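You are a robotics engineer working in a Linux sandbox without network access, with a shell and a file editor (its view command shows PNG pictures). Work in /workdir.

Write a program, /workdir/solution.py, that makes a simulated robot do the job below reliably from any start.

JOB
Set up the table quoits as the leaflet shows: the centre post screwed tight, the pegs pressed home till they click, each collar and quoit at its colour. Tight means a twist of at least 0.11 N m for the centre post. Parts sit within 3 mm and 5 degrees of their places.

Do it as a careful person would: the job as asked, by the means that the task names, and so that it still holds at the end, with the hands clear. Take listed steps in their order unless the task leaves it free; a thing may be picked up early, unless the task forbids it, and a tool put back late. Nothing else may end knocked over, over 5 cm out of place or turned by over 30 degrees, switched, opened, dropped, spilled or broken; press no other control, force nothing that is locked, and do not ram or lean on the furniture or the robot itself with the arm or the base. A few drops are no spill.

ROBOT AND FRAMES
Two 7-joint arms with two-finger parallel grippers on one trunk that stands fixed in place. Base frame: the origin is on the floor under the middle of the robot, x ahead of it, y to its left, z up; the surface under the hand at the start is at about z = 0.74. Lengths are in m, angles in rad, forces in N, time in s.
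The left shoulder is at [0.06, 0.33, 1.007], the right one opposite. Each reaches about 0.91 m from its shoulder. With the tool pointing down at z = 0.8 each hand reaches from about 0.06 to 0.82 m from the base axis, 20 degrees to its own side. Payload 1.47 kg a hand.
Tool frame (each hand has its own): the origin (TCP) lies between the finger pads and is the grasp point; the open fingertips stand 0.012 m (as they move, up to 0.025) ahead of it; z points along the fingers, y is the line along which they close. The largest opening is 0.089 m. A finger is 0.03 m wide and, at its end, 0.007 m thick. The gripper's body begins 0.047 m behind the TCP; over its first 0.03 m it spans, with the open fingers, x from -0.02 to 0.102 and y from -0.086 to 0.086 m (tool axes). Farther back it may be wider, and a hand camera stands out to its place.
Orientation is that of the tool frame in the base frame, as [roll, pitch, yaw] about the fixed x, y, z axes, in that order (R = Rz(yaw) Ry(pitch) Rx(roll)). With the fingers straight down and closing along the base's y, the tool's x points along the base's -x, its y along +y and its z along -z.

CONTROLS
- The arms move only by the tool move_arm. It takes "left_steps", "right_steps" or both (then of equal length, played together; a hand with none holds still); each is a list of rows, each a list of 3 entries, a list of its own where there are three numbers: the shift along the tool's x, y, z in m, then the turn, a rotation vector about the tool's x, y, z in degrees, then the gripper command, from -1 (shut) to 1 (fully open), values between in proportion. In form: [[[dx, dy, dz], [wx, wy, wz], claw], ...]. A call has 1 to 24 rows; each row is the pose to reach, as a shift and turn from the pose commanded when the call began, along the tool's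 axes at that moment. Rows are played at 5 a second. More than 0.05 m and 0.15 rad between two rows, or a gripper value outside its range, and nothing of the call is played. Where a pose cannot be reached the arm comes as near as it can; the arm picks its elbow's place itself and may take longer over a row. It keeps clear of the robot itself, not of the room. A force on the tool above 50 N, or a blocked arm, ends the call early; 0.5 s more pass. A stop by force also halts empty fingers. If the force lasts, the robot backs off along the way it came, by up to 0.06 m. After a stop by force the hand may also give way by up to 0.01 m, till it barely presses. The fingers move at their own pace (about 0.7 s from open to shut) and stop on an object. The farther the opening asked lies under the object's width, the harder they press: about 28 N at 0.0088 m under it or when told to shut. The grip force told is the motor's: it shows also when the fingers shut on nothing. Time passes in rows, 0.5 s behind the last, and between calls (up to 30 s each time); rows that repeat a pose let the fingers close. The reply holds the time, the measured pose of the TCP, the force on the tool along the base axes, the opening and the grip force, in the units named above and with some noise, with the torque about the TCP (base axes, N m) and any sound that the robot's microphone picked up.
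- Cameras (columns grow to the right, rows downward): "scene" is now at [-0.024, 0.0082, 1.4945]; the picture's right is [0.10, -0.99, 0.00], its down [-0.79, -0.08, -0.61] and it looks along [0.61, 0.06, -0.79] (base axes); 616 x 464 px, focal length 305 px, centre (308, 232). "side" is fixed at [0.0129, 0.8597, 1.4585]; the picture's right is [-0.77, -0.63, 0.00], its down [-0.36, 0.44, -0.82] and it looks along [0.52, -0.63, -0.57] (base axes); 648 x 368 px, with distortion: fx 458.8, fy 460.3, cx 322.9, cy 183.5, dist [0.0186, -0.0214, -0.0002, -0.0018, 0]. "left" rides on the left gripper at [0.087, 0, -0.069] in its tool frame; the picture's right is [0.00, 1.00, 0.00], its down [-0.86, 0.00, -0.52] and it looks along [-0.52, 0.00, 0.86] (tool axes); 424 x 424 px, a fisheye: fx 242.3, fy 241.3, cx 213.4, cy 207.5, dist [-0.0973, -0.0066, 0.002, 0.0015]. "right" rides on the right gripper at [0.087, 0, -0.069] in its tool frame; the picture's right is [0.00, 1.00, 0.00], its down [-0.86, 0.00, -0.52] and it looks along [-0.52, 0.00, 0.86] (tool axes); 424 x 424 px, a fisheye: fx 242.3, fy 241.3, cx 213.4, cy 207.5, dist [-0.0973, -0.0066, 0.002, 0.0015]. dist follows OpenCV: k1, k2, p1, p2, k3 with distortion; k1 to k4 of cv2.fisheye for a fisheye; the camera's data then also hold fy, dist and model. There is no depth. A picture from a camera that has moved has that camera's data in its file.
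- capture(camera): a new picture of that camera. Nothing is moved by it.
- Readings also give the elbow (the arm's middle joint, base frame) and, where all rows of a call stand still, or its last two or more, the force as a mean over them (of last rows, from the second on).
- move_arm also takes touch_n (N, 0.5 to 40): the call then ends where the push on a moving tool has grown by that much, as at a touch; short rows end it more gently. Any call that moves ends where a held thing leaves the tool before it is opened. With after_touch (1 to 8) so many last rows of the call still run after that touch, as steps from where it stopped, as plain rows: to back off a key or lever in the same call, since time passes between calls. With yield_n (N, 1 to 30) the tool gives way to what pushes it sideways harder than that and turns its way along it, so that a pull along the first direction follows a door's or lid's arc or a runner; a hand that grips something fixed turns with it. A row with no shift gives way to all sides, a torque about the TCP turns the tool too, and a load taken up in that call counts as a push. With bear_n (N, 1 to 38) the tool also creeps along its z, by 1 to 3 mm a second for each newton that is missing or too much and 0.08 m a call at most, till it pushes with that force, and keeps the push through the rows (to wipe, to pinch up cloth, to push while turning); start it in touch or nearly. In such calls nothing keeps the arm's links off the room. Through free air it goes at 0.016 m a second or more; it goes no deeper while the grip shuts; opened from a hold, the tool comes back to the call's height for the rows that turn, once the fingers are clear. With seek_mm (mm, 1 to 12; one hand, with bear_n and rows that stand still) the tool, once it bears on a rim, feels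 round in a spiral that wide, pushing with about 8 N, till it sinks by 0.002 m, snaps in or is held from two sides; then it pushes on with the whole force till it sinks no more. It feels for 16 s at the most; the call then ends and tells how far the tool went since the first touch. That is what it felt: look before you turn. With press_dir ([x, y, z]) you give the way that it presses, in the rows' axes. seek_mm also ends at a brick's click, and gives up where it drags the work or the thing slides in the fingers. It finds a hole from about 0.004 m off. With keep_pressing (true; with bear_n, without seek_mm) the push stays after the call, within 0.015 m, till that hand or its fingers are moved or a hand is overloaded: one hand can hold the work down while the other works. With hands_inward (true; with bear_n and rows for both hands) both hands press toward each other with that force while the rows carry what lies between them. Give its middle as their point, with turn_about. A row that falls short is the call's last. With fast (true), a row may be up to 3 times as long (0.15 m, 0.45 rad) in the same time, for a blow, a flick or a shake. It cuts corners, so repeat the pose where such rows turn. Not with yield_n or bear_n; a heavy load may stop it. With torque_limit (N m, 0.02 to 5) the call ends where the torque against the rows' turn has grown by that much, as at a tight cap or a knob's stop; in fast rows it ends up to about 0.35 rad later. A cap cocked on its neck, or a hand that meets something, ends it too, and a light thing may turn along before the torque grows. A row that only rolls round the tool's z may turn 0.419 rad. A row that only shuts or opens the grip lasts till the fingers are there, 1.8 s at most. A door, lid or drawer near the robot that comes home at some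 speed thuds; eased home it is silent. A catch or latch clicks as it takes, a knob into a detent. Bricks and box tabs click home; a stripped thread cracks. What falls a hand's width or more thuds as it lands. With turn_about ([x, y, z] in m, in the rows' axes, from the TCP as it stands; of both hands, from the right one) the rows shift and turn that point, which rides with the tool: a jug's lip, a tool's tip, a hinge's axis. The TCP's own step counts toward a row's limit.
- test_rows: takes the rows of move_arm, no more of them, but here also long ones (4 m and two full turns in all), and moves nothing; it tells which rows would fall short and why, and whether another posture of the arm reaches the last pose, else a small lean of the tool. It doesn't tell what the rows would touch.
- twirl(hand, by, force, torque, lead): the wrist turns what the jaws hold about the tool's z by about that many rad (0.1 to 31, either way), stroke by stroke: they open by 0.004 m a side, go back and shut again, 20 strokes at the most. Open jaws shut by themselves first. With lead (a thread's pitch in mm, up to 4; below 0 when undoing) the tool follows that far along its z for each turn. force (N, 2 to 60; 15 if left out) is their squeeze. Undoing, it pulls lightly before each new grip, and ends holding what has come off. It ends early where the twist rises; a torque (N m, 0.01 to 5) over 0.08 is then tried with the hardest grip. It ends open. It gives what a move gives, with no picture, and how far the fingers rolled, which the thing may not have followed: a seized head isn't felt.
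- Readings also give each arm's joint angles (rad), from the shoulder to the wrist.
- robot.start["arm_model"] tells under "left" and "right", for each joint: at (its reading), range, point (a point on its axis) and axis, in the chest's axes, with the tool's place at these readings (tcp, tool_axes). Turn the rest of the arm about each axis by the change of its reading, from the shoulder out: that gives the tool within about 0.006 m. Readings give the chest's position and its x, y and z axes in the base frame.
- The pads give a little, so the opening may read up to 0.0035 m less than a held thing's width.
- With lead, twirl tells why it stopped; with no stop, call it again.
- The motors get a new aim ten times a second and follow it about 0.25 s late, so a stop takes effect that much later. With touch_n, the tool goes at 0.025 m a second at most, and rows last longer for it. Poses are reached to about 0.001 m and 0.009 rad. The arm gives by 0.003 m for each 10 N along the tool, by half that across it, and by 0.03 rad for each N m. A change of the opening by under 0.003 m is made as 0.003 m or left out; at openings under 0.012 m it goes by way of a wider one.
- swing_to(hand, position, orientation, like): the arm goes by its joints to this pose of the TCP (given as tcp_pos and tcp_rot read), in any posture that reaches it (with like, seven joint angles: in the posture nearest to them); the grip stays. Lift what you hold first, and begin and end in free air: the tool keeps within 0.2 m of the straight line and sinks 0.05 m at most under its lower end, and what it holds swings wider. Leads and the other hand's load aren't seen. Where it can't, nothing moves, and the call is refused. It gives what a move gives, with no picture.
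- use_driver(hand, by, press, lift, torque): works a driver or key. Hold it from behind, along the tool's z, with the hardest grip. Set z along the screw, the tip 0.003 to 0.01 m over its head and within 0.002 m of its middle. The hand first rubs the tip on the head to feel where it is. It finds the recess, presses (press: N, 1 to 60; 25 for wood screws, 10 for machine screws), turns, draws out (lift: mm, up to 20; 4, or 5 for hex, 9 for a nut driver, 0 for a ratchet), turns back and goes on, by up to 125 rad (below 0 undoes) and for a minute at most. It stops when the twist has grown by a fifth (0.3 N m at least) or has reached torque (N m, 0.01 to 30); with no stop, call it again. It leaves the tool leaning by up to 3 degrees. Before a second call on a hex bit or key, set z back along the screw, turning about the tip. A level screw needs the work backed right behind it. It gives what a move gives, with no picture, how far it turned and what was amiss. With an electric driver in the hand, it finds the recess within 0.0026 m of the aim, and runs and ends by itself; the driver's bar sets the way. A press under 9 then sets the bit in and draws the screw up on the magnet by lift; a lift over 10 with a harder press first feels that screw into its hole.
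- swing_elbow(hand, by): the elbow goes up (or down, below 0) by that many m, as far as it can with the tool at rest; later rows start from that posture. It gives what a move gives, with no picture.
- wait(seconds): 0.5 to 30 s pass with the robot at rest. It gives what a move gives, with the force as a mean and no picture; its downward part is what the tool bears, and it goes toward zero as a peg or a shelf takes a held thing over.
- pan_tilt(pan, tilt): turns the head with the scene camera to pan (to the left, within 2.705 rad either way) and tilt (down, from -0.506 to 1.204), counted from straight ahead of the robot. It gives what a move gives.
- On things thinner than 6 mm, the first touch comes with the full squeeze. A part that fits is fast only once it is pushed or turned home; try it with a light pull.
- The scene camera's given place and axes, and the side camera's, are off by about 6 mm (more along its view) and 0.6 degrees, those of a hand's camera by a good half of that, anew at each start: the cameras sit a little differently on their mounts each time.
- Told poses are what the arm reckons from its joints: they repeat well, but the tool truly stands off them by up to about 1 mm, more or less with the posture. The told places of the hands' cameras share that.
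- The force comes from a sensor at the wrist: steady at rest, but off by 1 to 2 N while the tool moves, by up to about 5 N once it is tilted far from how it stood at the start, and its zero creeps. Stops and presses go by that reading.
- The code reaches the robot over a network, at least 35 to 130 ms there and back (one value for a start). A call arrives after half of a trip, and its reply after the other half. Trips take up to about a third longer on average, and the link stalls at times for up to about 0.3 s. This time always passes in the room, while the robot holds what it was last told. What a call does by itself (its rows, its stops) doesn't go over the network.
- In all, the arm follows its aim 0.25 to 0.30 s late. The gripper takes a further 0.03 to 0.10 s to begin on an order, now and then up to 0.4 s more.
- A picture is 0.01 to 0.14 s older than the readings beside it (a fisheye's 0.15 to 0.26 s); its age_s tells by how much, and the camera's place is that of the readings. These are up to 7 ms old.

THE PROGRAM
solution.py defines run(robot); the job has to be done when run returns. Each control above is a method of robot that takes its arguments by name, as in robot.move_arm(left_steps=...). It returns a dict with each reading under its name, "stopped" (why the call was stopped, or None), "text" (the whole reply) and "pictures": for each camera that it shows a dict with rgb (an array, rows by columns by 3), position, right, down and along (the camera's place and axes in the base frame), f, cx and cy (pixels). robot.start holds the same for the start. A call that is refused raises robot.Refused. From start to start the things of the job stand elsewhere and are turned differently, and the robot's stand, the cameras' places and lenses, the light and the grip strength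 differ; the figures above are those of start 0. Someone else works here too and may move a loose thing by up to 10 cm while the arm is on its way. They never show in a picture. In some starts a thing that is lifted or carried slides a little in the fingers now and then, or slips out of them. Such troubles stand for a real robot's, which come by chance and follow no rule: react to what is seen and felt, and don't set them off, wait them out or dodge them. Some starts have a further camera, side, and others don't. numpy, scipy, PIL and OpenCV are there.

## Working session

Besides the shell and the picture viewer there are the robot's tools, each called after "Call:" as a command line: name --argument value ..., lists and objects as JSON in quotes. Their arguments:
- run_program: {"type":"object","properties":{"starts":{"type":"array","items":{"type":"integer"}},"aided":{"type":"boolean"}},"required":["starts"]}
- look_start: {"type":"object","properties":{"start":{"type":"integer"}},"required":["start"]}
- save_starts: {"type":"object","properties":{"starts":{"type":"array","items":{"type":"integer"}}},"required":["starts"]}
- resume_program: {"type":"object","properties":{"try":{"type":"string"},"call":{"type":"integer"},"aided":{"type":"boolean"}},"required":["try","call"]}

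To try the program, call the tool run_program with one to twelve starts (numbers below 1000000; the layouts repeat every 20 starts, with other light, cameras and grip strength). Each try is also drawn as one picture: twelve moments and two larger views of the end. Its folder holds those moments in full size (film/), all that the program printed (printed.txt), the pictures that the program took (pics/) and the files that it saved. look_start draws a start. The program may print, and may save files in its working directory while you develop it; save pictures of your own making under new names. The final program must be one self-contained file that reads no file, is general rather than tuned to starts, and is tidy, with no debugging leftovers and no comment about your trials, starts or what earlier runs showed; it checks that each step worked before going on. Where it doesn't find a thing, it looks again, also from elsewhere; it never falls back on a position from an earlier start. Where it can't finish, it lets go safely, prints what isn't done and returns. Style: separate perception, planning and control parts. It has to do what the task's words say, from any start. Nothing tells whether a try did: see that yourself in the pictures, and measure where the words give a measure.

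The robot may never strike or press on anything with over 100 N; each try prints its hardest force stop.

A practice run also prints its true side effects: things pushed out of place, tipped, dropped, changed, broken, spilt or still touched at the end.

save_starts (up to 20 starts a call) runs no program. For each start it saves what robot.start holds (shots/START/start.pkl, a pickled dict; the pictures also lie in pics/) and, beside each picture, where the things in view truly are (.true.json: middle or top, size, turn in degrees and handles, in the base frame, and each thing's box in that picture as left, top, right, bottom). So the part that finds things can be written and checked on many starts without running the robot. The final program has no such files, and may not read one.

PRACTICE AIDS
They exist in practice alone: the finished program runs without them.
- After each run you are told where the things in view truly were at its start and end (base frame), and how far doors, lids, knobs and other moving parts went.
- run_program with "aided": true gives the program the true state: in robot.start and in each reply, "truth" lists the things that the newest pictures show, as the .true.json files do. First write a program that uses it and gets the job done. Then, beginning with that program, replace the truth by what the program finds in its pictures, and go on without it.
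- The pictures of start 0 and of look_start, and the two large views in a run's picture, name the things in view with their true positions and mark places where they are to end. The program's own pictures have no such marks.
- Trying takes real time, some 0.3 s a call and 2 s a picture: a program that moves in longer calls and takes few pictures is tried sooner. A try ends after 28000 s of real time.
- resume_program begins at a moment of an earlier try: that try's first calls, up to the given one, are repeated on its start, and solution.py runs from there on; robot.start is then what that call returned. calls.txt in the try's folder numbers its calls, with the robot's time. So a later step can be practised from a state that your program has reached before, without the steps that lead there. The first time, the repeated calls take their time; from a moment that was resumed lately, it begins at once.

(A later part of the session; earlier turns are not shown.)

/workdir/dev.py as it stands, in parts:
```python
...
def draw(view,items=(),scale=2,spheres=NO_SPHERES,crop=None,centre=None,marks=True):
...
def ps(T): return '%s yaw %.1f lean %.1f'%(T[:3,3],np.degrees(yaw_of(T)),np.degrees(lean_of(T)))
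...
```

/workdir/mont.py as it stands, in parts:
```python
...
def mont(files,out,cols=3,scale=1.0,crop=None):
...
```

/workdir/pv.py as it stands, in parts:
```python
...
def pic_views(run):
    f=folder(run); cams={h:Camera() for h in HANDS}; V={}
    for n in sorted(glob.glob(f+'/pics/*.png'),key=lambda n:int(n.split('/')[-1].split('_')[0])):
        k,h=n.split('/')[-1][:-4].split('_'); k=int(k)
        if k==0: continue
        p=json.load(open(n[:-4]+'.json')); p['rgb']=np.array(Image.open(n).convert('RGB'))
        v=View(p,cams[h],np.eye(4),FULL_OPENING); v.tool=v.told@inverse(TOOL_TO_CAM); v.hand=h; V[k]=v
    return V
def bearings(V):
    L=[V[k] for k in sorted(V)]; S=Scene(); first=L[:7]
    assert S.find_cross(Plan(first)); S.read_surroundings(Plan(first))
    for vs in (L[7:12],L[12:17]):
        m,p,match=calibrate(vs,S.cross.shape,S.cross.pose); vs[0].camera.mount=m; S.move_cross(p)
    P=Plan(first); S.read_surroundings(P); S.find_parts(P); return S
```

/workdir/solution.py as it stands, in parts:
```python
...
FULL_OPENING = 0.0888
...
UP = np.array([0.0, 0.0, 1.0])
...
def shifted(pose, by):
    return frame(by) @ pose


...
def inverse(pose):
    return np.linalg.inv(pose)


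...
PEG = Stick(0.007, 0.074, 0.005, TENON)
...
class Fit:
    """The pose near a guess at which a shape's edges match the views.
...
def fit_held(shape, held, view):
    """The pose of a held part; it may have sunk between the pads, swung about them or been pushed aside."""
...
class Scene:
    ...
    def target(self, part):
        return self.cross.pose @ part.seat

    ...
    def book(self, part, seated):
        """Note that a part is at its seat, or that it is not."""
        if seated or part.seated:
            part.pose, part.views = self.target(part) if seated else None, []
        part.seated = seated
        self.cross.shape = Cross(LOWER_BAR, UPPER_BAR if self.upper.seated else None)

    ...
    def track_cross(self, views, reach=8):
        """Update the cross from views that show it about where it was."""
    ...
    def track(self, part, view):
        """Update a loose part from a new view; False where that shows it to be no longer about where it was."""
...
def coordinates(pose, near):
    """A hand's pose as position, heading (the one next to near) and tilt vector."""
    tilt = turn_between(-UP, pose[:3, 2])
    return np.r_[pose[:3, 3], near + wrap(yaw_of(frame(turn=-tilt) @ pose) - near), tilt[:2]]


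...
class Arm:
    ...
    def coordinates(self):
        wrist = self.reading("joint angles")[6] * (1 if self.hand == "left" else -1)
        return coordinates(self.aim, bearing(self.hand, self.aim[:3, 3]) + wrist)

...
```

Call:
run_program --starts '[106,107,108,109,110,111,112,113,114,115]' --aided false

```text
start 106: the simulator could not run this start; take another

start 107: the program ran to its end; ended at 1150 s after 577 calls; force stops 0; side effects: none; picture: runs/036_start107/film.png
truly, at the start (base frame, m): lower cross bar middle [0.605, 0.05, 0.757], turned -90.0 degrees; upper cross bar middle [0.438, 0.38, 0.758], turned -97.0 degrees; red collar middle [0.601, 0.312, 0.754], turned -20.0 degrees; red quoit middle [0.593, -0.389, 0.753], turned -160.0 degrees; blue collar middle [0.623, 0.572, 0.746], turned -174.0 degrees; blue quoit middle [0.487, -0.273, 0.753], turned 77.0 degrees; yellow collar middle [0.603, 0.247, 0.754], turned 158.0 degrees; yellow quoit middle [0.581, -0.294, 0.753], turned -93.0 degrees; green collar middle [0.573, 0.371, 0.754], turned 156.0 degrees; green quoit middle [0.456, -0.359, 0.753], turned 95.0 degrees; white collar middle [0.56, 0.419, 0.754], turned -90.0 degrees; white quoit middle [0.619, -0.216, 0.753], turned -30.0 degrees; centre post middle [0.645, 0.26, 0.79], turned -90.0 degrees; peg middle [0.645, 0.465, 0.788], turned -90.0 degrees; peg middle [0.645, 0.415, 0.788], turned -90.0 degrees; peg middle [0.645, 0.365, 0.788], turned -90.0 degrees
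truly, at the end (base frame, m): lower cross bar middle [0.602, 0.048, 0.757], turned -93.0 degrees; upper cross bar middle [0.603, 0.048, 0.75], turned -3.0 degrees; red collar middle [0.607, 0.138, 0.767], turned -45.0 degrees; red quoit middle [0.607, 0.138, 0.766], turned -34.0 degrees; blue collar middle [0.599, -0.042, 0.767], turned 126.0 degrees; blue quoit middle [0.598, -0.042, 0.766], turned 92.0 degrees; yellow collar middle [0.512, 0.052, 0.766], turned 134.0 degrees; yellow quoit middle [0.513, 0.052, 0.765], turned -66.0 degrees; green collar middle [0.693, 0.043, 0.766], turned 10.0 degrees; green quoit middle [0.692, 0.043, 0.765], turned -127.0 degrees; white collar middle [0.602, 0.048, 0.766], turned -127.0 degrees; white quoit middle [0.603, 0.046, 0.766], turned 108.0 degrees; centre post middle [0.602, 0.048, 0.802], turned -101.0 degrees; peg middle [0.607, 0.138, 0.785], turned -123.0 degrees; peg middle [0.513, 0.052, 0.785], turned -172.0 degrees; peg middle [0.693, 0.043, 0.785], turned -163.0 degrees
Setback while trying to put on the green collar: the green collar left the fingers.
Setback while trying to put on the blue quoit: the blue quoit is not where it was.
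Setback while trying to put on the red quoit: the red quoit left the fingers.
The table quoits are set up.

start 108: the program ran to its end; ended at 1801 s after 640 calls; force stops 0; side effects: none; picture: runs/036_start108/film.png
truly, at the start (base frame, m): lower cross bar middle [0.605, 0.1, 0.757], turned -90.0 degrees; upper cross bar middle [0.437, 0.508, 0.758], turned 103.0 degrees; red collar middle [0.537, 0.361, 0.754], turned -95.0 degrees; red quoit middle [0.536, -0.326, 0.753], turned 135.0 degrees; blue collar middle [0.632, 0.609, 0.746], turned -86.0 degrees; blue quoit middle [0.487, -0.121, 0.753], turned 142.0 degrees; yellow collar middle [0.502, 0.287, 0.754], turned -131.0 degrees; yellow quoit middle [0.603, -0.205, 0.753], turned -86.0 degrees; green collar middle [0.542, 0.415, 0.754], turned -95.0 degrees; green quoit middle [0.429, -0.248, 0.753], turned 76.0 degrees; white collar middle [0.546, 0.469, 0.754], turned -95.0 degrees; white quoit middle [0.575, -0.104, 0.753], turned 75.0 degrees; centre post middle [0.618, 0.303, 0.79], turned -95.0 degrees; peg middle [0.635, 0.507, 0.788], turned -95.0 degrees; peg middle [0.631, 0.458, 0.788], turned -95.0 degrees; peg middle [0.627, 0.408, 0.788], turned -95.0 degrees
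truly, at the end (base frame, m): lower cross bar middle [0.607, 0.1, 0.757], turned -95.0 degrees; upper cross bar middle [0.607, 0.1, 0.75], turned -5.0 degrees; red collar middle [0.538, 0.36, 0.754], turned -95.0 degrees; red quoit middle [0.536, -0.326, 0.753], turned 135.0 degrees; blue collar middle [0.632, 0.609, 0.746], turned -86.0 degrees; blue quoit middle [0.487, -0.121, 0.753], turned 142.0 degrees; yellow collar middle [0.502, 0.286, 0.754], turned -131.0 degrees; yellow quoit middle [0.603, -0.205, 0.753], turned -86.0 degrees; green collar middle [0.542, 0.414, 0.754], turned -95.0 degrees; green quoit middle [0.429, -0.248, 0.753], turned 76.0 degrees; white collar middle [0.547, 0.468, 0.754], turned -95.0 degrees; white quoit middle [0.575, -0.104, 0.753], turned 75.0 degrees; centre post middle [0.607, 0.1, 0.802], turned -139.0 degrees; peg middle [0.517, 0.107, 0.785], turned -141.0 degrees; peg middle [0.696, 0.092, 0.785], turned 81.0 degrees; peg middle [0.748, 0.152, 0.747], turned 174.0 degrees
Setback while trying to put in the peg for green: the peg for green does not seem to be at its place.
Setback while trying to put in the peg for red: no hand can take the peg for red.
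Setback while trying to put in the peg for red: no hand can take the peg for red.
Setback while trying to put in the peg for red: no hand can take the peg for red.
Setback while trying to put in the peg for red: no hand can take the peg for red.
Setback while trying to put in the peg for red: the fingers shut to 0.0000 m on the peg for red.
Setback while trying to put in the peg for red: the peg for red is not where it was.
Setback while trying to put in the peg for red: no hand can take the peg for red.
Setback while trying to put in the peg for red: no hand can take the peg for red.
Setback while trying to put in the peg for red: the peg for red is not where it was.
Stopped: 9 attempts to put in the peg for red have failed.
Not done: put in the peg for red; press home the peg for red; put on the blue collar; put on the green collar; put on the yellow collar; put on the red collar; put on the white collar; put on the blue quoit; put on the green quoit; put on the yellow quoit; put on the red quoit; put on the white quoit.

start 109: the program ran to its end; ended at 898 s after 497 calls; force stops 0; side effects: none; picture: runs/036_start109/film.png
truly, at the start (base frame, m): lower cross bar middle [0.605, 0.05, 0.757], turned -90.0 degrees; upper cross bar middle [0.581, 0.581, 0.75], turned -2.0 degrees; red collar middle [0.602, 0.336, 0.754], turned 93.0 degrees; red quoit middle [0.633, -0.412, 0.751], turned 126.0 degrees; blue collar middle [0.501, 0.459, 0.754], turned -145.0 degrees; blue quoit middle [0.492, -0.167, 0.753], turned -179.0 degrees; yellow collar middle [0.574, 0.229, 0.754], turned 46.0 degrees; yellow quoit middle [0.611, -0.303, 0.753], turned 124.0 degrees; green collar middle [0.521, 0.358, 0.754], turned -153.0 degrees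; green quoit middle [0.489, -0.256, 0.753], turned 17.0 degrees; white collar middle [0.585, 0.403, 0.754], turned -17.0 degrees; white quoit middle [0.622, -0.157, 0.753], turned -77.0 degrees; centre post middle [0.646, 0.253, 0.79], turned -87.0 degrees; peg middle [0.634, 0.457, 0.788], turned -87.0 degrees; peg middle [0.637, 0.407, 0.788], turned -87.0 degrees; peg middle [0.64, 0.357, 0.788], turned -87.0 degrees
truly, at the end (base frame, m): lower cross bar middle [0.604, 0.058, 0.757], turned -90.0 degrees; upper cross bar middle [0.604, 0.058, 0.75], turned 0.0 degrees; red collar middle [0.605, 0.148, 0.767], turned 73.0 degrees; red quoit middle [0.605, 0.149, 0.766], turned -125.0 degrees; blue collar middle [0.604, -0.032, 0.767], turned 173.0 degrees; blue quoit middle [0.605, -0.032, 0.766], turned -160.0 degrees; yellow collar middle [0.514, 0.059, 0.766], turned 37.0 degrees; yellow quoit middle [0.515, 0.058, 0.765], turned 163.0 degrees; green collar middle [0.694, 0.058, 0.766], turned 171.0 degrees; green quoit middle [0.695, 0.058, 0.765], turned 47.0 degrees; white collar middle [0.604, 0.058, 0.766], turned -58.0 degrees; white quoit middle [0.605, 0.059, 0.766], turned -77.0 degrees; centre post middle [0.604, 0.058, 0.802], turned -126.0 degrees; peg middle [0.605, 0.148, 0.786], turned -118.0 degrees; peg middle [0.515, 0.059, 0.786], turned -165.0 degrees; peg middle [0.694, 0.057, 0.785], turned -168.0 degrees
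The table quoits are set up.

start 110: the simulator could not run this start; take another

start 111: the simulator could not run this start; take another

start 112: the program ran to its end; ended at 1019 s after 520 calls; force stops 0; side effects: none; picture: runs/036_start112/film.png
truly, at the start (base frame, m): lower cross bar middle [0.605, 0.15, 0.757], turned -90.0 degrees; upper cross bar middle [0.432, 0.467, 0.758], turned 103.0 degrees; red collar middle [0.56, 0.411, 0.754], turned -90.0 degrees; red quoit middle [0.527, -0.384, 0.745], turned 177.0 degrees; blue collar middle [0.577, 0.659, 0.746], turned -61.0 degrees; blue quoit middle [0.46, -0.078, 0.753], turned 46.0 degrees; yellow collar middle [0.56, 0.357, 0.754], turned -90.0 degrees; yellow quoit middle [0.602, -0.201, 0.753], turned -83.0 degrees; green collar middle [0.548, 0.46, 0.754], turned -145.0 degrees; green quoit middle [0.476, -0.187, 0.753], turned -167.0 degrees; white collar middle [0.56, 0.519, 0.754], turned -90.0 degrees; white quoit middle [0.595, -0.066, 0.753], turned -96.0 degrees; centre post middle [0.645, 0.36, 0.79], turned -90.0 degrees; peg middle [0.645, 0.565, 0.788], turned -90.0 degrees; peg middle [0.645, 0.515, 0.788], turned -90.0 degrees; peg middle [0.645, 0.465, 0.788], turned -90.0 degrees
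truly, at the end (base frame, m): lower cross bar middle [0.597, 0.158, 0.757], turned -91.0 degrees; upper cross bar middle [0.597, 0.158, 0.75], turned 0.0 degrees; red collar middle [0.598, 0.248, 0.767], turned -111.0 degrees; red quoit middle [0.597, 0.248, 0.766], turned 166.0 degrees; blue collar middle [0.595, 0.068, 0.767], turned -121.0 degrees; blue quoit middle [0.598, 0.068, 0.766], turned 66.0 degrees; yellow collar middle [0.507, 0.158, 0.766], turned -161.0 degrees; yellow quoit middle [0.508, 0.158, 0.765], turned -43.0 degrees; green collar middle [0.687, 0.16, 0.766], turned 105.0 degrees; green quoit middle [0.688, 0.159, 0.765], turned 122.0 degrees; white collar middle [0.597, 0.159, 0.766], turned -134.0 degrees; white quoit middle [0.597, 0.158, 0.766], turned -96.0 degrees; centre post middle [0.597, 0.158, 0.802], turned -130.0 degrees; peg middle [0.598, 0.248, 0.785], turned -124.0 degrees; peg middle [0.507, 0.158, 0.785], turned -160.0 degrees; peg middle [0.687, 0.16, 0.786], turned 179.0 degrees
The table quoits are set up.

start 113: the program ran to its end; ended at 935 s after 520 calls; force stops 0; side effects: none; picture: runs/036_start113/film.png
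truly, at the start (base frame, m): lower cross bar middle [0.605, -0.05, 0.757], turned -90.0 degrees; upper cross bar middle [0.467, 0.29, 0.758], turned 98.0 degrees; red collar middle [0.605, 0.212, 0.754], turned -74.0 degrees; red quoit middle [0.73, -0.437, 0.745], turned 124.0 degrees; blue collar middle [0.608, 0.485, 0.746], turned -36.0 degrees; blue quoit middle [0.506, -0.25, 0.753], turned -175.0 degrees; yellow collar middle [0.594, 0.15, 0.754], turned -76.0 degrees; yellow quoit middle [0.578, -0.424, 0.753], turned 162.0 degrees; green collar middle [0.568, 0.263, 0.754], turned -94.0 degrees; green quoit middle [0.48, -0.428, 0.753], turned -90.0 degrees; white collar middle [0.603, 0.306, 0.754], turned 82.0 degrees; white quoit middle [0.602, -0.284, 0.753], turned -94.0 degrees; centre post middle [0.644, 0.152, 0.79], turned -94.0 degrees; peg middle [0.66, 0.357, 0.788], turned -94.0 degrees; peg middle [0.656, 0.307, 0.788], turned -94.0 degrees; peg middle [0.652, 0.257, 0.788], turned -94.0 degrees
truly, at the end (base frame, m): lower cross bar middle [0.602, -0.048, 0.757], turned -91.0 degrees; upper cross bar middle [0.602, -0.048, 0.75], turned 0.0 degrees; red collar middle [0.603, 0.041, 0.767], turned -100.0 degrees; red quoit middle [0.602, 0.043, 0.766], turned 164.0 degrees; blue collar middle [0.601, -0.138, 0.767], turned -18.0 degrees; blue quoit middle [0.602, -0.136, 0.766], turned -164.0 degrees; yellow collar middle [0.512, -0.047, 0.766], turned -97.0 degrees; yellow quoit middle [0.511, -0.047, 0.765], turned -156.0 degrees; green collar middle [0.692, -0.049, 0.766], turned -35.0 degrees; green quoit middle [0.692, -0.048, 0.765], turned 51.0 degrees; white collar middle [0.602, -0.048, 0.766], turned 46.0 degrees; white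 quoit middle [0.601, -0.048, 0.766], turned 165.0 degrees; centre post middle [0.602, -0.048, 0.802], turned -123.0 degrees; peg middle [0.603, 0.042, 0.785], turned -126.0 degrees; peg middle [0.512, -0.047, 0.786], turned 175.0 degrees; peg middle [0.692, -0.049, 0.785], turned -65.0 degrees
Setback while trying to put on the red collar: the red collar is not where it was.
The table quoits are set up.

start 114: the program ran to its end; ended at 1036 s after 521 calls; force stops 0; side effects: none; picture: runs/036_start114/film.png
truly, at the start (base frame, m): lower cross bar middle [0.605, 0.05, 0.757], turned -90.0 degrees; upper cross bar middle [0.8, 0.492, 0.75], turned 118.0 degrees; red collar middle [0.54, 0.313, 0.754], turned -93.0 degrees; red quoit middle [0.651, -0.356, 0.753], turned -156.0 degrees; blue collar middle [0.507, 0.584, 0.746], turned -126.0 degrees; blue quoit middle [0.474, -0.201, 0.753], turned 157.0 degrees; yellow collar middle [0.476, 0.245, 0.754], turned 158.0 degrees; yellow quoit middle [0.559, -0.284, 0.753], turned 79.0 degrees; green collar middle [0.582, 0.366, 0.754], turned -98.0 degrees; green quoit middle [0.431, -0.309, 0.75], turned -51.0 degrees; white collar middle [0.545, 0.421, 0.754], turned -93.0 degrees; white quoit middle [0.621, -0.164, 0.753], turned -120.0 degrees; centre post middle [0.622, 0.258, 0.79], turned -93.0 degrees; peg middle [0.633, 0.462, 0.788], turned -93.0 degrees; peg middle [0.63, 0.413, 0.788], turned -93.0 degrees; peg middle [0.628, 0.363, 0.788], turned -93.0 degrees
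truly, at the end (base frame, m): lower cross bar middle [0.602, 0.045, 0.757], turned -88.0 degrees; upper cross bar middle [0.602, 0.045, 0.75], turned 2.0 degrees; red collar middle [0.599, 0.134, 0.767], turned -111.0 degrees; red quoit middle [0.599, 0.135, 0.766], turned -165.0 degrees; blue collar middle [0.605, -0.045, 0.767], turned 164.0 degrees; blue quoit middle [0.605, -0.045, 0.766], turned 169.0 degrees; yellow collar middle [0.512, 0.041, 0.766], turned 106.0 degrees; yellow quoit middle [0.513, 0.041, 0.765], turned 112.0 degrees; green collar middle [0.692, 0.048, 0.766], turned -141.0 degrees; green quoit middle [0.692, 0.047, 0.765], turned -28.0 degrees; white collar middle [0.602, 0.046, 0.766], turned -149.0 degrees; white quoit middle [0.603, 0.045, 0.766], turned -2.0 degrees; centre post middle [0.602, 0.045, 0.802], turned -150.0 degrees; peg middle [0.599, 0.135, 0.785], turned -122.0 degrees; peg middle [0.513, 0.041, 0.785], turned -174.0 degrees; peg middle [0.692, 0.048, 0.786], turned -167.0 degrees
Setback while trying to put on the green collar: the green collar left the fingers.
The table quoits are set up.

start 115: the program ran to its end; ended at 964 s after 521 calls; force stops 0; side effects: none; picture: runs/036_start115/film.png
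truly, at the start (base frame, m): lower cross bar middle [0.605, 0.0, 0.757], turned -90.0 degrees; upper cross bar middle [0.475, 0.315, 0.758], turned -90.0 degrees; red collar middle [0.59, 0.258, 0.754], turned 0.0 degrees; red quoit middle [0.618, -0.451, 0.753], turned -6.0 degrees; blue collar middle [0.578, 0.457, 0.752], turned 104.0 degrees; blue quoit middle [0.492, -0.27, 0.753], turned 147.0 degrees; yellow collar middle [0.56, 0.207, 0.754], turned -90.0 degrees; yellow quoit middle [0.613, -0.337, 0.753], turned -101.0 degrees; green collar middle [0.56, 0.315, 0.754], turned -90.0 degrees; green quoit middle [0.486, -0.369, 0.753], turned -46.0 degrees; white collar middle [0.6, 0.37, 0.754], turned -136.0 degrees; white quoit middle [0.629, -0.254, 0.753], turned -101.0 degrees; centre post middle [0.645, 0.21, 0.79], turned -90.0 degrees; peg middle [0.645, 0.415, 0.788], turned -90.0 degrees; peg middle [0.645, 0.365, 0.788], turned -90.0 degrees; peg middle [0.645, 0.315, 0.788], turned -90.0 degrees
truly, at the end (base frame, m): lower cross bar middle [0.602, 0.0, 0.757], turned -91.0 degrees; upper cross bar middle [0.602, 0.0, 0.75], turned -1.0 degrees; red collar middle [0.604, 0.089, 0.767], turned -10.0 degrees; red quoit middle [0.604, 0.09, 0.766], turned 43.0 degrees; blue collar middle [0.6, -0.09, 0.767], turned 61.0 degrees; blue quoit middle [0.602, -0.09, 0.766], turned 157.0 degrees; yellow collar middle [0.512, 0.001, 0.766], turned -107.0 degrees; yellow quoit middle [0.512, 0.001, 0.765], turned -92.0 degrees; green collar middle [0.692, -0.001, 0.766], turned -10.0 degrees; green quoit middle [0.691, -0.002, 0.765], turned -116.0 degrees; white collar middle [0.602, 0.0, 0.766], turned -168.0 degrees; white quoit middle [0.601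, 0.0, 0.766], turned -82.0 degrees; centre post middle [0.602, 0.0, 0.802], turned -129.0 degrees; peg middle [0.603, 0.09, 0.785], turned -121.0 degrees; peg middle [0.512, 0.001, 0.786], turned 180.0 degrees; peg middle [0.692, -0.001, 0.785], turned -162.0 degrees
Setback while trying to put on the blue collar: the blue collar is not where it was.
The table quoits are set up.
```

```bash
cd /workdir; cat pv.py; ls runs/036_start108/pics/*.png | xargs -n1 basename | sed -n '22,70p' | tr '\n' ' '; sed -n '150,215p' runs/036_start108/calls.txt | tr '\n' ';' | cut -c1-1800
```

```text
"""views from the pictures of a run without a log"""
from dev import *
TOOL_TO_CAM=frame(CAMERA_AT); _a=unit(CAMERA_ALONG); TOOL_TO_CAM[:3,:3]=np.column_stack([(0,1,0),np.cross(_a,(0,1,0)),_a])
def pic_views(run):
    f=folder(run); cams={h:Camera() for h in HANDS}; V={}
    for n in sorted(glob.glob(f+'/pics/*.png'),key=lambda n:int(n.split('/')[-1].split('_')[0])):
        k,h=n.split('/')[-1][:-4].split('_'); k=int(k)
        if k==0: continue
        p=json.load(open(n[:-4]+'.json')); p['rgb']=np.array(Image.open(n).convert('RGB'))
        v=View(p,cams[h],np.eye(4),FULL_OPENING); v.tool=v.told@inverse(TOOL_TO_CAM); v.hand=h; V[k]=v
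    return V
def bearings(V):
    L=[V[k] for k in sorted(V)]; S=Scene(); first=L[:7]
    assert S.find_cross(Plan(first)); S.read_surroundings(Plan(first))
    for vs in (L[7:12],L[12:17]):
        m,p,match=calibrate(vs,S.cross.shape,S.cross.pose); vs[0].camera.mount=m; S.move_cross(p)
    P=Plan(first); S.read_surroundings(P); S.find_parts(P); return S
063_left.png 066_left.png 072_left.png 076_left.png 080_left.png 088_left.png 090_left.png 094_left.png 099_left.png 102_left.png 107_left.png 115_left.png 117_left.png 187_left.png 190_left.png 195_left.png 198_left.png 201_left.png 214_left.png 216_left.png 219_left.png 225_left.png 228_left.png 233_left.png 249_left.png 255_right.png 257_right.png 260_left.png 262_left.png 264_left.png 267_left.png 269_left.png 272_left.png 275_left.png 280_left.png 283_left.png 286_left.png 301_left.png 304_left.png 307_left.png 312_left.png 316_left.png 318_left.png 334_left.png 339_right.png 341_right.png 345_left.png 347_left.png 349_left.png 150 331.5 s move_arm;151 332.7 s move_arm;152 333.9 s move_arm;153 335.1 s move_arm;154 336.3 s move_arm;155 338.1 s move_arm;156 342.6 s move_arm;157 342.6 s capture;158 344.1 s move_arm;159 345.7 s move_arm;160 345.8 s capture;161 347.3 s move_arm;162 349.5 s move_arm;163 350.7 s move_arm;164 352.1 s move_arm;165 352.2 s capture;166 357.7 s move_arm;167 357.8 s capture;168 359.3 s move_arm;169 361.3 s move_arm;170 361.4 s capture;171 363.0 s move_arm;172 380.4 s move_arm;173 381.6 s move_arm;174 382.9 s move_arm;175 384.1 s move_arm;176 385.3 s move_arm;177 386.4 s move_arm;178 387.6 s move_arm;179 388.8 s move_arm;180 389.8 s move_arm;181 391.6 s move_arm;182 391.7 s capture;183 396.1 s move_arm;184 396.1 s capture;185 397.8 s move_arm;186 399.4 s move_arm;187 399.5 s capture;188 401.0 s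 move_arm;189 403.2 s move_arm;190 404.2 s move_arm;191 405.6 s move_arm;192 405.6 s capture;193 411.2 s move_arm;194 414.2 s move_arm;195 414.2 s capture;196 415.8 s move_arm;197 417.1 s move_arm;198 418.5 s move_arm;199 420.6 s move_arm;200 420.6 s capture;201 422.4 s move_arm;202 423.6 s move_arm;203 424.8 s move_arm;204 425.9 s move_arm;205 427.1 s move_arm;206 428.3 s move_arm;207 429.5 s move_arm;208 430.7 s move_arm;209 431.9 s move_arm;210 433.1 s move_arm;211 434.3 s move_arm;212 435.5 s move_arm;213 436.5 s move_arm;214 438.3 s move_arm;215 438.3 s capture;
```

View /workdir/runs/036_start108/film.png

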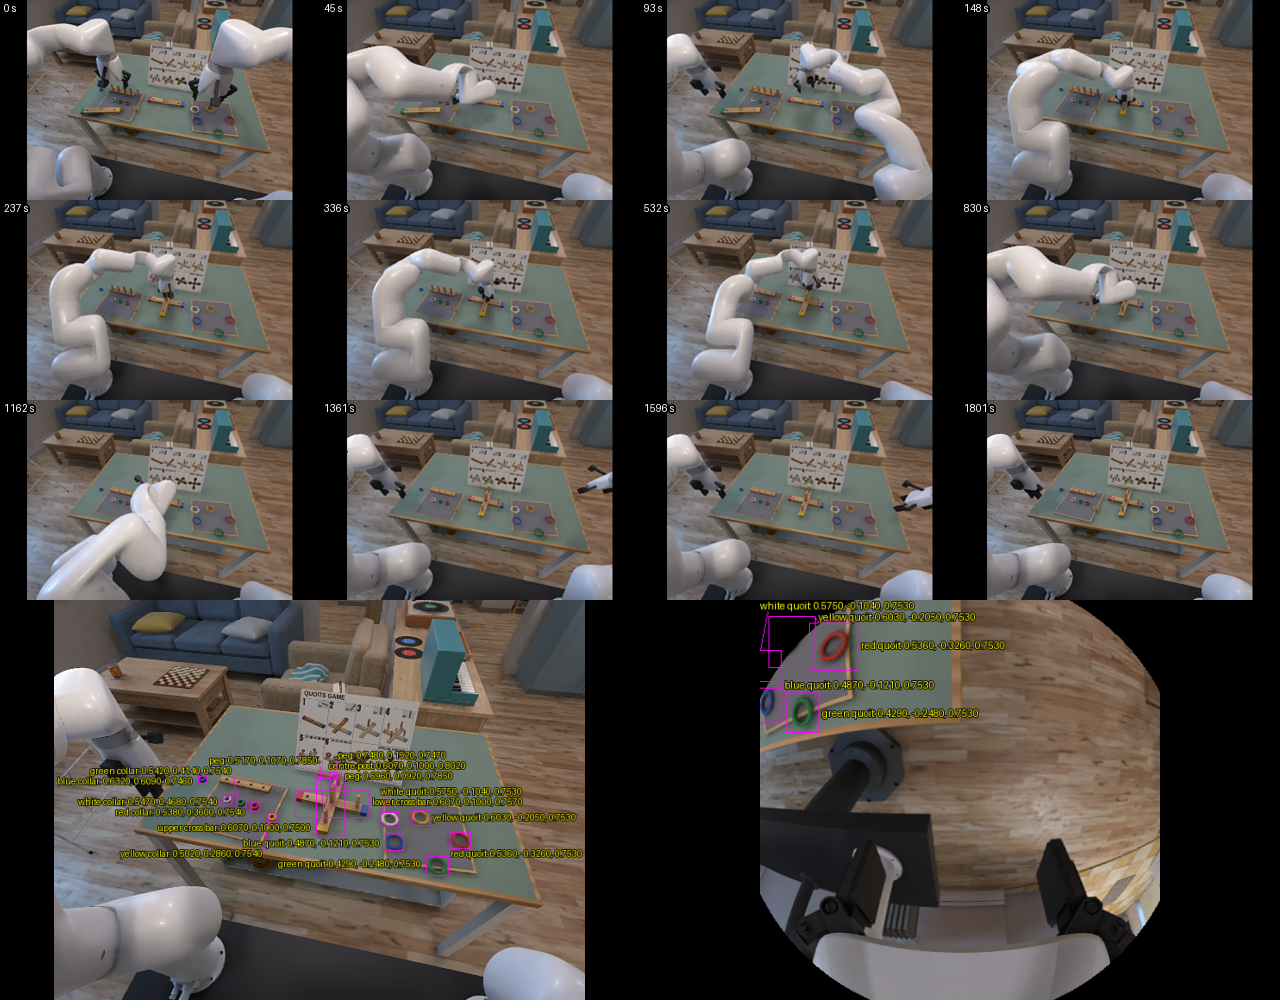

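```bash
cd /workdir && grep -n capture runs/036_start108/calls.txt | awk '{print $1,$2}' | sed 's/^[0-9]*://' | tr '\n' ';' | cut -c1-1100; echo; python3 - <<'E'
from pv import *
V=pic_views('036_108'); ks=sorted(V); print([(k,V[k].hand[0],np.round(V[k].tool[:3,3],3).tolist()) for k in ks[24:46]])
ims=[]
for k in (214,216,219,225,228,233,249):
    im=draw(V[k],scale=1); cv2.putText(im,str(k),(5,20),0,.7,(255,255,0),2); ims.append(im)
ims.append(draw(V[267],scale=1))
mont(ims,'/tmp/m.png',4,1)
E
```

```text
7 20.0;9 24.9;13 34.0;15 36.5;17 39.2;19 44.7;21 47.2;23 55.1;25 58.4;27 62.1;29 66.4;31 69.5;36 85.5;38 89.0;40 92.7;42 97.0;44 100.1;48 124.9;51 128.1;56 134.9;59 141.7;63 146.2;69 170.3;71 173.6;74 176.9;79 183.0;81 187.8;86 193.7;93 218.2;95 223.6;157 342.6;160 345.8;165 352.2;167 357.8;170 361.4;182 391.7;184 396.1;187 399.5;192 405.6;195 414.2;200 420.6;215 438.3;220 450.6;222 455.5;225 463.0;227 465.5;229 468.1;231 473.7;233 476.2;235 504.7;238 508.6;243 514.8;246 523.4;249 526.9;263 543.2;266 550.1;269 553.9;274 560.0;277 566.8;279 569.0;295 588.2;299 602.3;301 607.2;305 616.3;307 618.8;309 621.5;311 627.0;313 629.5;316 663.7;318 668.6;321 676.1;323 678.6;325 681.3;327 686.8;329 689.3;332 720.1;334 723.0;336 727.4;338 730.2;342 742.7;345 750.4;347 753.5;349 756.4;351 760.3;353 763.2;357 775.1;359 780.5;362 788.7;364 791.6;366 794.8;368 830.5;370 833.4;373 866.2;375 869.5;377 874.3;379 877.6;383 890.5;386 898.8;388 902.5;390 905.9;392 910.1;394 913.6;398 955.6;400 960.9;403 968.9;405 971.8;407 975.0;409 980.9;411 983.8;414 1018.6;416 1021.9;418 1026.6;420 1029.9;424 1042.8;427

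[(94, 'l', [0.617, 0.301, 0.847]), (99, 'l', [0.616, 0.301, 0.836]), (102, 'l', [0.607, 0.099, 0.899]), (107, 'l', [0.606, 0.099, 0.851]), (115, 'l', [0.606, 0.097, 0.884]), (117, 'l', [0.607, 0.095, 0.88]), (187, 'l', [0.623, 0.356, 0.882]), (190, 'l', [0.622, 0.356, 0.839]), (195, 'l', [0.623, 0.355, 0.83]), (198, 'l', [0.603, 0.007, 0.917]), (201, 'l', [0.602, 0.007, 0.827]), (214, 'l', [0.602, 0.01, 0.883]), (216, 'l', [0.626, 0.405, 0.883]), (219, 'l', [0.626, 0.404, 0.84]), (225, 'l', [0.626, 0.405, 0.83]), (228, 'l', [0.699, 0.091, 0.917]), (233, 'l', [0.698, 0.091, 0.828]), (249, 'l', [0.694, 0.093, 0.882]), (255, 'r', [0.539, -0.413, 0.935]), (257, 'r', [0.529, -0.075, 0.936]), (260, 'l', [0.57, 0.594, 0.936]), (262, 'l', [0.463, 0.52, 0.93])]
```

View /tmp/m.png

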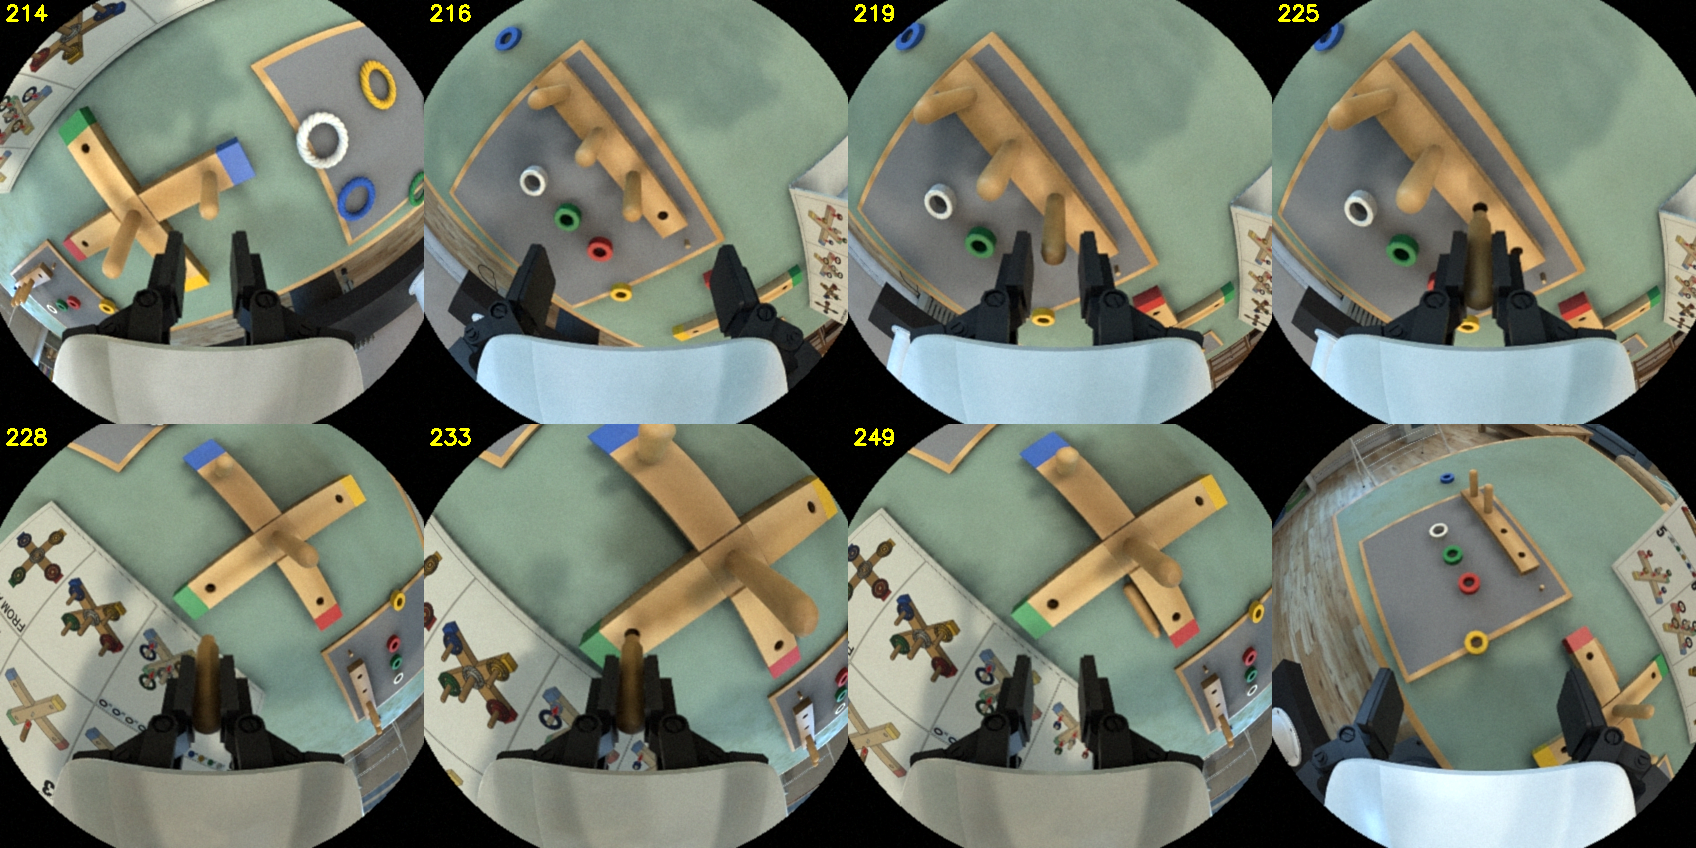

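```bash
cd /workdir && cat > /tmp/probe_show.py <<'E'
import numpy as np
from scipy.spatial.transform import Rotation
def run(robot):
    s = robot.start
    print('|'.join(l for l in s['text'].split('\n') if not l.startswith(('right', 'chest', 'head', 'left_joint', 'left_elbow')))[:900])
    for cam in ('left', 'scene'):
        r = robot.capture(camera=cam); T = r['truth']['things'] if isinstance(r['truth'], dict) else r['truth']
        print(cam, [(t['name'], t['centre'], t['yaw'], t['tilt']) for t in T if t['name'] in ('peg', 'upper cross bar')])
E
cp /tmp/probe_show.py solution.py; python3 - <<'E'
from pv import *
V=pic_views('036_108'); S=bearings(V)
for p in [S.upper,S.post]+S.pegs[:1]: S.book(p,True)
p=S.pegs[1]; print(ps(p.pose))
for k in (216,219): V[k].opening=.026 if k==219 else FULL_OPENING; S.track(p,V[k]); print(k,ps(p.pose))
for k in (214,228,233,249): V[k].opening=.013 if k in (228,233) else .025; S.track_cross([V[k]]); print(k,ps(S.cross.pose),S.target(p)[:3,3], 'tool',V[k].tool[:3,3],coordinates(V[k].tool,0)[3:])
held=inverse(shifted(V[225].tool,-.02*UP))@p.pose; held[1,3]=0; print(held[:3,3]); ims=[]
for k in (195,198,201,225,228,233):
    v=V[k]; v.opening=.013; g=v.tool@held
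    st=Fit(PEG,g,[v],(0.0007,0.0002,0.0005,0.003,0.01,0.003),reach=3); f=fit_held(PEG,g,v)
    print(k,'%.2f'%st.match,(inverse(v.tool)@f)[:3,3]-held[:3,3])
    ims.append(draw(v,[(PEG,g)],4,crop=70))
mont(ims,'/tmp/m.png',3,1)
E
```

```text
[0.6261 0.4063 0.7878] yaw -0.0 lean 0.0
216 [0.6262 0.4056 0.7868] yaw 0.0 lean 0.1
219 [0.6261 0.4055 0.7866] yaw 0.0 lean 0.1
214 [0.609  0.0988 0.75  ] yaw -4.7 lean 0.0 [0.6987 0.0914 0.785 ] tool [0.6019 0.0099 0.8834] [-0.5806  0.0006 -0.0003]
228 [0.6085 0.0992 0.75  ] yaw -4.6 lean 0.0 [0.6982 0.0919 0.785 ] tool [0.6987 0.0907 0.9175] [-2.3479  0.0022 -0.0022]
233 [0.6083 0.0994 0.75  ] yaw -4.6 lean 0.0 [0.698  0.0921 0.785 ] tool [0.6979 0.0911 0.8275] [-2.3522  0.001   0.0008]
249 [0.6086 0.0994 0.75  ] yaw -4.6 lean 0.0 [0.6983 0.0922 0.785 ] tool [0.694  0.0928 0.8825] [-2.352   0.0012  0.0002]
[0.0005 0.     0.023 ]
195 0.52 [0. 0. 0.]
198 0.56 [0. 0. 0.]
201 0.44 [0. 0. 0.]
225 0.48 [0. 0. 0.]
228 0.64 [0. 0. 0.]
233 0.60 [-0. -0.  0.]
```

Call:
resume_program --try "036_start108" --call 171 --aided true

```text
start 108: the program ran to its end; ended at 363 s after 2 calls; force stops 0; side effects: quoit peg3 is still touched; picture: runs/037_start108/film.png
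truly, at the start (base frame, m): lower cross bar middle [0.605, 0.1, 0.757], turned -90.0 degrees; upper cross bar middle [0.437, 0.508, 0.758], turned 103.0 degrees; red collar middle [0.537, 0.361, 0.754], turned -95.0 degrees; red quoit middle [0.536, -0.326, 0.753], turned 135.0 degrees; blue collar middle [0.632, 0.609, 0.746], turned -86.0 degrees; blue quoit middle [0.487, -0.121, 0.753], turned 142.0 degrees; yellow collar middle [0.502, 0.287, 0.754], turned -131.0 degrees; yellow quoit middle [0.603, -0.205, 0.753], turned -86.0 degrees; green collar middle [0.542, 0.415, 0.754], turned -95.0 degrees; green quoit middle [0.429, -0.248, 0.753], turned 76.0 degrees; white collar middle [0.546, 0.469, 0.754], turned -95.0 degrees; white quoit middle [0.575, -0.104, 0.753], turned 75.0 degrees; centre post middle [0.618, 0.303, 0.79], turned -95.0 degrees; peg middle [0.635, 0.507, 0.788], turned -95.0 degrees; peg middle [0.631, 0.458, 0.788], turned -95.0 degrees; peg middle [0.627, 0.408, 0.788], turned -95.0 degrees
truly, at the end (base frame, m): lower cross bar middle [0.608, 0.098, 0.757], turned -93.0 degrees; upper cross bar middle [0.607, 0.098, 0.75], turned -3.0 degrees; red collar middle [0.538, 0.361, 0.754], turned -95.0 degrees; red quoit middle [0.536, -0.326, 0.753], turned 135.0 degrees; blue collar middle [0.632, 0.609, 0.746], turned -86.0 degrees; blue quoit middle [0.487, -0.121, 0.753], turned 142.0 degrees; yellow collar middle [0.502, 0.286, 0.754], turned -131.0 degrees; yellow quoit middle [0.603, -0.205, 0.753], turned -86.0 degrees; green collar middle [0.542, 0.414, 0.754], turned -95.0 degrees; green quoit middle [0.429, -0.248, 0.753], turned 76.0 degrees; white collar middle [0.547, 0.468, 0.754], turned -95.0 degrees; white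 quoit middle [0.575, -0.104, 0.753], turned 75.0 degrees; centre post middle [0.608, 0.098, 0.802], turned -137.0 degrees; peg middle [0.635, 0.507, 0.788], turned -95.0 degrees; peg middle [0.631, 0.457, 0.788], turned -95.0 degrees; peg middle [0.627, 0.407, 0.788], turned -95.0 degrees
t: 363.0|left_tcp_pos: [0.6025, 0.0083, 0.8178]|left_tcp_rot: [-3.14, -0.004, -0.579]|left_force: [-0.2, 0.7, 0.9]|left_torque: [0.08, 0.04, 0.01]|left_gripper_width: 0.0139|left_gripper_force: 28.3|left joints allow a turn about the tool's z of: [3.491, -3.491]|stopped in row 5 (left hand): the force on the tool changed by as much as was asked; the commanded pose now lies on the row's line, as far along as the tool got
left [('upper cross bar', [0.607, 0.098, 0.75], -3.0, 0), ('peg', [0.635, 0.507, 0.788], -95.0, 0), ('peg', [0.631, 0.457, 0.788], -95.0, 0), ('peg', [0.627, 0.407, 0.788], -95.0, 0)]
scene [('upper cross bar', [0.607, 0.098, 0.75], -3.0, 0), ('peg', [0.635, 0.507, 0.788], -95.0, 0), ('peg', [0.631, 0.457, 0.788], -95.0, 0), ('peg', [0.627, 0.407, 0.788], -95.0, 0)]
```

Call:
resume_program --try "036_start108" --call 172 --aided true

```text
start 108: the program ran to its end; ended at 381 s after 2 calls; force stops 0; side effects: quoit peg3 is still touched; picture: runs/038_start108/film.png
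truly, at the start (base frame, m): lower cross bar middle [0.605, 0.1, 0.757], turned -90.0 degrees; upper cross bar middle [0.437, 0.508, 0.758], turned 103.0 degrees; red collar middle [0.537, 0.361, 0.754], turned -95.0 degrees; red quoit middle [0.536, -0.326, 0.753], turned 135.0 degrees; blue collar middle [0.632, 0.609, 0.746], turned -86.0 degrees; blue quoit middle [0.487, -0.121, 0.753], turned 142.0 degrees; yellow collar middle [0.502, 0.287, 0.754], turned -131.0 degrees; yellow quoit middle [0.603, -0.205, 0.753], turned -86.0 degrees; green collar middle [0.542, 0.415, 0.754], turned -95.0 degrees; green quoit middle [0.429, -0.248, 0.753], turned 76.0 degrees; white collar middle [0.546, 0.469, 0.754], turned -95.0 degrees; white quoit middle [0.575, -0.104, 0.753], turned 75.0 degrees; centre post middle [0.618, 0.303, 0.79], turned -95.0 degrees; peg middle [0.635, 0.507, 0.788], turned -95.0 degrees; peg middle [0.631, 0.458, 0.788], turned -95.0 degrees; peg middle [0.627, 0.408, 0.788], turned -95.0 degrees
truly, at the end (base frame, m): lower cross bar middle [0.609, 0.099, 0.757], turned -94.0 degrees; upper cross bar middle [0.609, 0.099, 0.75], turned -4.0 degrees; red collar middle [0.538, 0.361, 0.754], turned -95.0 degrees; red quoit middle [0.536, -0.326, 0.753], turned 135.0 degrees; blue collar middle [0.632, 0.609, 0.746], turned -86.0 degrees; blue quoit middle [0.487, -0.121, 0.753], turned 142.0 degrees; yellow collar middle [0.502, 0.286, 0.754], turned -131.0 degrees; yellow quoit middle [0.603, -0.205, 0.753], turned -86.0 degrees; green collar middle [0.542, 0.414, 0.754], turned -95.0 degrees; green quoit middle [0.429, -0.248, 0.753], turned 76.0 degrees; white collar middle [0.547, 0.468, 0.754], turned -95.0 degrees; white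 quoit middle [0.575, -0.104, 0.753], turned 75.0 degrees; centre post middle [0.609, 0.099, 0.802], turned -138.0 degrees; peg middle [0.635, 0.507, 0.788], turned -95.0 degrees; peg middle [0.631, 0.457, 0.788], turned -95.0 degrees; peg middle [0.627, 0.407, 0.788], turned -95.0 degrees
t: 380.4|left_tcp_pos: [0.6038, 0.0083, 0.8102]|left_tcp_rot: [-3.14, 0.0, -0.572]|left_force: [-1.1, 3.1, 7.5]|left_mean force: [-0.46, 0.13, 8.14]|left_torque: [0.08, -0.1, -0.03]|left_gripper_width: 0.0139|left_gripper_force: 27.8|left joints allow a turn about the tool's z of: [3.491, -3.491]|the left tool went since the first touch: [0.0006, 0.001, -0.0048]
left [('upper cross bar', [0.609, 0.099, 0.75], -4.0, 0), ('peg', [0.635, 0.507, 0.788], -95.0, 0), ('peg', [0.631, 0.457, 0.788], -95.0, 0), ('peg', [0.627, 0.407, 0.788], -95.0, 0)]
scene [('upper cross bar', [0.609, 0.099, 0.75], -4.0, 0), ('peg', [0.635, 0.507, 0.788], -95.0, 0), ('peg', [0.631, 0.457, 0.788], -95.0, 0), ('peg', [0.627, 0.407, 0.788], -95.0, 0)]
```

```bash
cd /workdir && cat > solution.py <<'E'
import numpy as np
def show(r):
    T = r['truth']['things'] if isinstance(r['truth'], dict) else r['truth']
    print(r['left_tcp_pos'], 'F', r['left_force'], 'M', r['left_torque'], 'w', r['left_gripper_width'], [(t['centre'], t['tilt']) for t in T if t['name'] == 'peg' and t['centre'][1] < 0.3], [l for l in r['text'].split('\n') if l.startswith(('stopped', 'heard'))])
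def run(robot):
    s = robot.start
    print('|'.join(l for l in s['text'].split('\n') if not l.startswith(('right', 'chest', 'head', 'left_joint', 'left_elbow')))[:900])
    show(robot.capture(camera='left'))
    for i in range(5):
        show(robot.move_arm(left_steps=[[[0, 0, 0.003], [0, 0, 0], -1]] * 3))
    robot.capture(camera='left')
E
```

```text
(no output)
```

Call:
resume_program --try "036_start108" --call 201 --aided true

```text
start 108: the program crashed; ended at 422 s after 1 calls; force stops 0; side effects: quoit peg2 is still touched; picture: runs/039_start108/film.png
truly, at the start (base frame, m): lower cross bar middle [0.605, 0.1, 0.757], turned -90.0 degrees; upper cross bar middle [0.437, 0.508, 0.758], turned 103.0 degrees; red collar middle [0.537, 0.361, 0.754], turned -95.0 degrees; red quoit middle [0.536, -0.326, 0.753], turned 135.0 degrees; blue collar middle [0.632, 0.609, 0.746], turned -86.0 degrees; blue quoit middle [0.487, -0.121, 0.753], turned 142.0 degrees; yellow collar middle [0.502, 0.287, 0.754], turned -131.0 degrees; yellow quoit middle [0.603, -0.205, 0.753], turned -86.0 degrees; green collar middle [0.542, 0.415, 0.754], turned -95.0 degrees; green quoit middle [0.429, -0.248, 0.753], turned 76.0 degrees; white collar middle [0.546, 0.469, 0.754], turned -95.0 degrees; white quoit middle [0.575, -0.104, 0.753], turned 75.0 degrees; centre post middle [0.618, 0.303, 0.79], turned -95.0 degrees; peg middle [0.635, 0.507, 0.788], turned -95.0 degrees; peg middle [0.631, 0.458, 0.788], turned -95.0 degrees; peg middle [0.627, 0.408, 0.788], turned -95.0 degrees
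truly, at the end (base frame, m): lower cross bar middle [0.609, 0.1, 0.757], turned -94.0 degrees; upper cross bar middle [0.609, 0.099, 0.75], turned -4.0 degrees; red collar middle [0.538, 0.361, 0.754], turned -95.0 degrees; red quoit middle [0.536, -0.326, 0.753], turned 135.0 degrees; blue collar middle [0.632, 0.609, 0.746], turned -86.0 degrees; blue quoit middle [0.487, -0.121, 0.753], turned 142.0 degrees; yellow collar middle [0.502, 0.286, 0.754], turned -131.0 degrees; yellow quoit middle [0.603, -0.205, 0.753], turned -86.0 degrees; green collar middle [0.542, 0.414, 0.754], turned -95.0 degrees; green quoit middle [0.429, -0.248, 0.753], turned 76.0 degrees; white collar middle [0.547, 0.468, 0.754], turned -95.0 degrees; white quoit middle [0.575, -0.104, 0.753], turned 75.0 degrees; centre post middle [0.609, 0.1, 0.802], turned -139.0 degrees; peg middle [0.635, 0.507, 0.788], turned -95.0 degrees; peg middle [0.631, 0.457, 0.788], turned -95.0 degrees; peg middle [0.696, 0.09, 0.797], turned 81.0 degrees
t: 422.4|left_tcp_pos: [0.6971, 0.0916, 0.8181]|left_tcp_rot: [3.14, 0.0, -2.351]|left_force: [0.0, -0.4, 1.0]|left_torque: [0.1, 0.05, 0.0]|left_gripper_width: 0.0139|left_gripper_force: 28.3|left joints allow a turn about the tool's z of: [1.396, -5.061]|stopped in row 5 (left hand): the force on the tool changed by as much as was asked; the commanded pose now lies on the row's line, as far along as the tool got
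Traceback (most recent call last):
  File "solution.py", line 8, in run
    show(robot.capture(camera='left'))
    ~~~~^^^^^^^^^^^^^^^^^^^^^^^^^^^^^^
  File "solution.py", line 4, in show
    print(r['left_tcp_pos'], 'F', r['left_force'], 'M', r['left_torque'], 'w', r['left_gripper_width'], [(t['centre'], t['tilt']) for t in T if t['name'] == 'peg' and t['centre'][1] < 0.3], [l for l in r['text'].split('\n') if l.startswith(('stopped', 'heard'))])
          ~^^^^^^^^^^^^^^^^
KeyError: 'left_tcp_pos'
```

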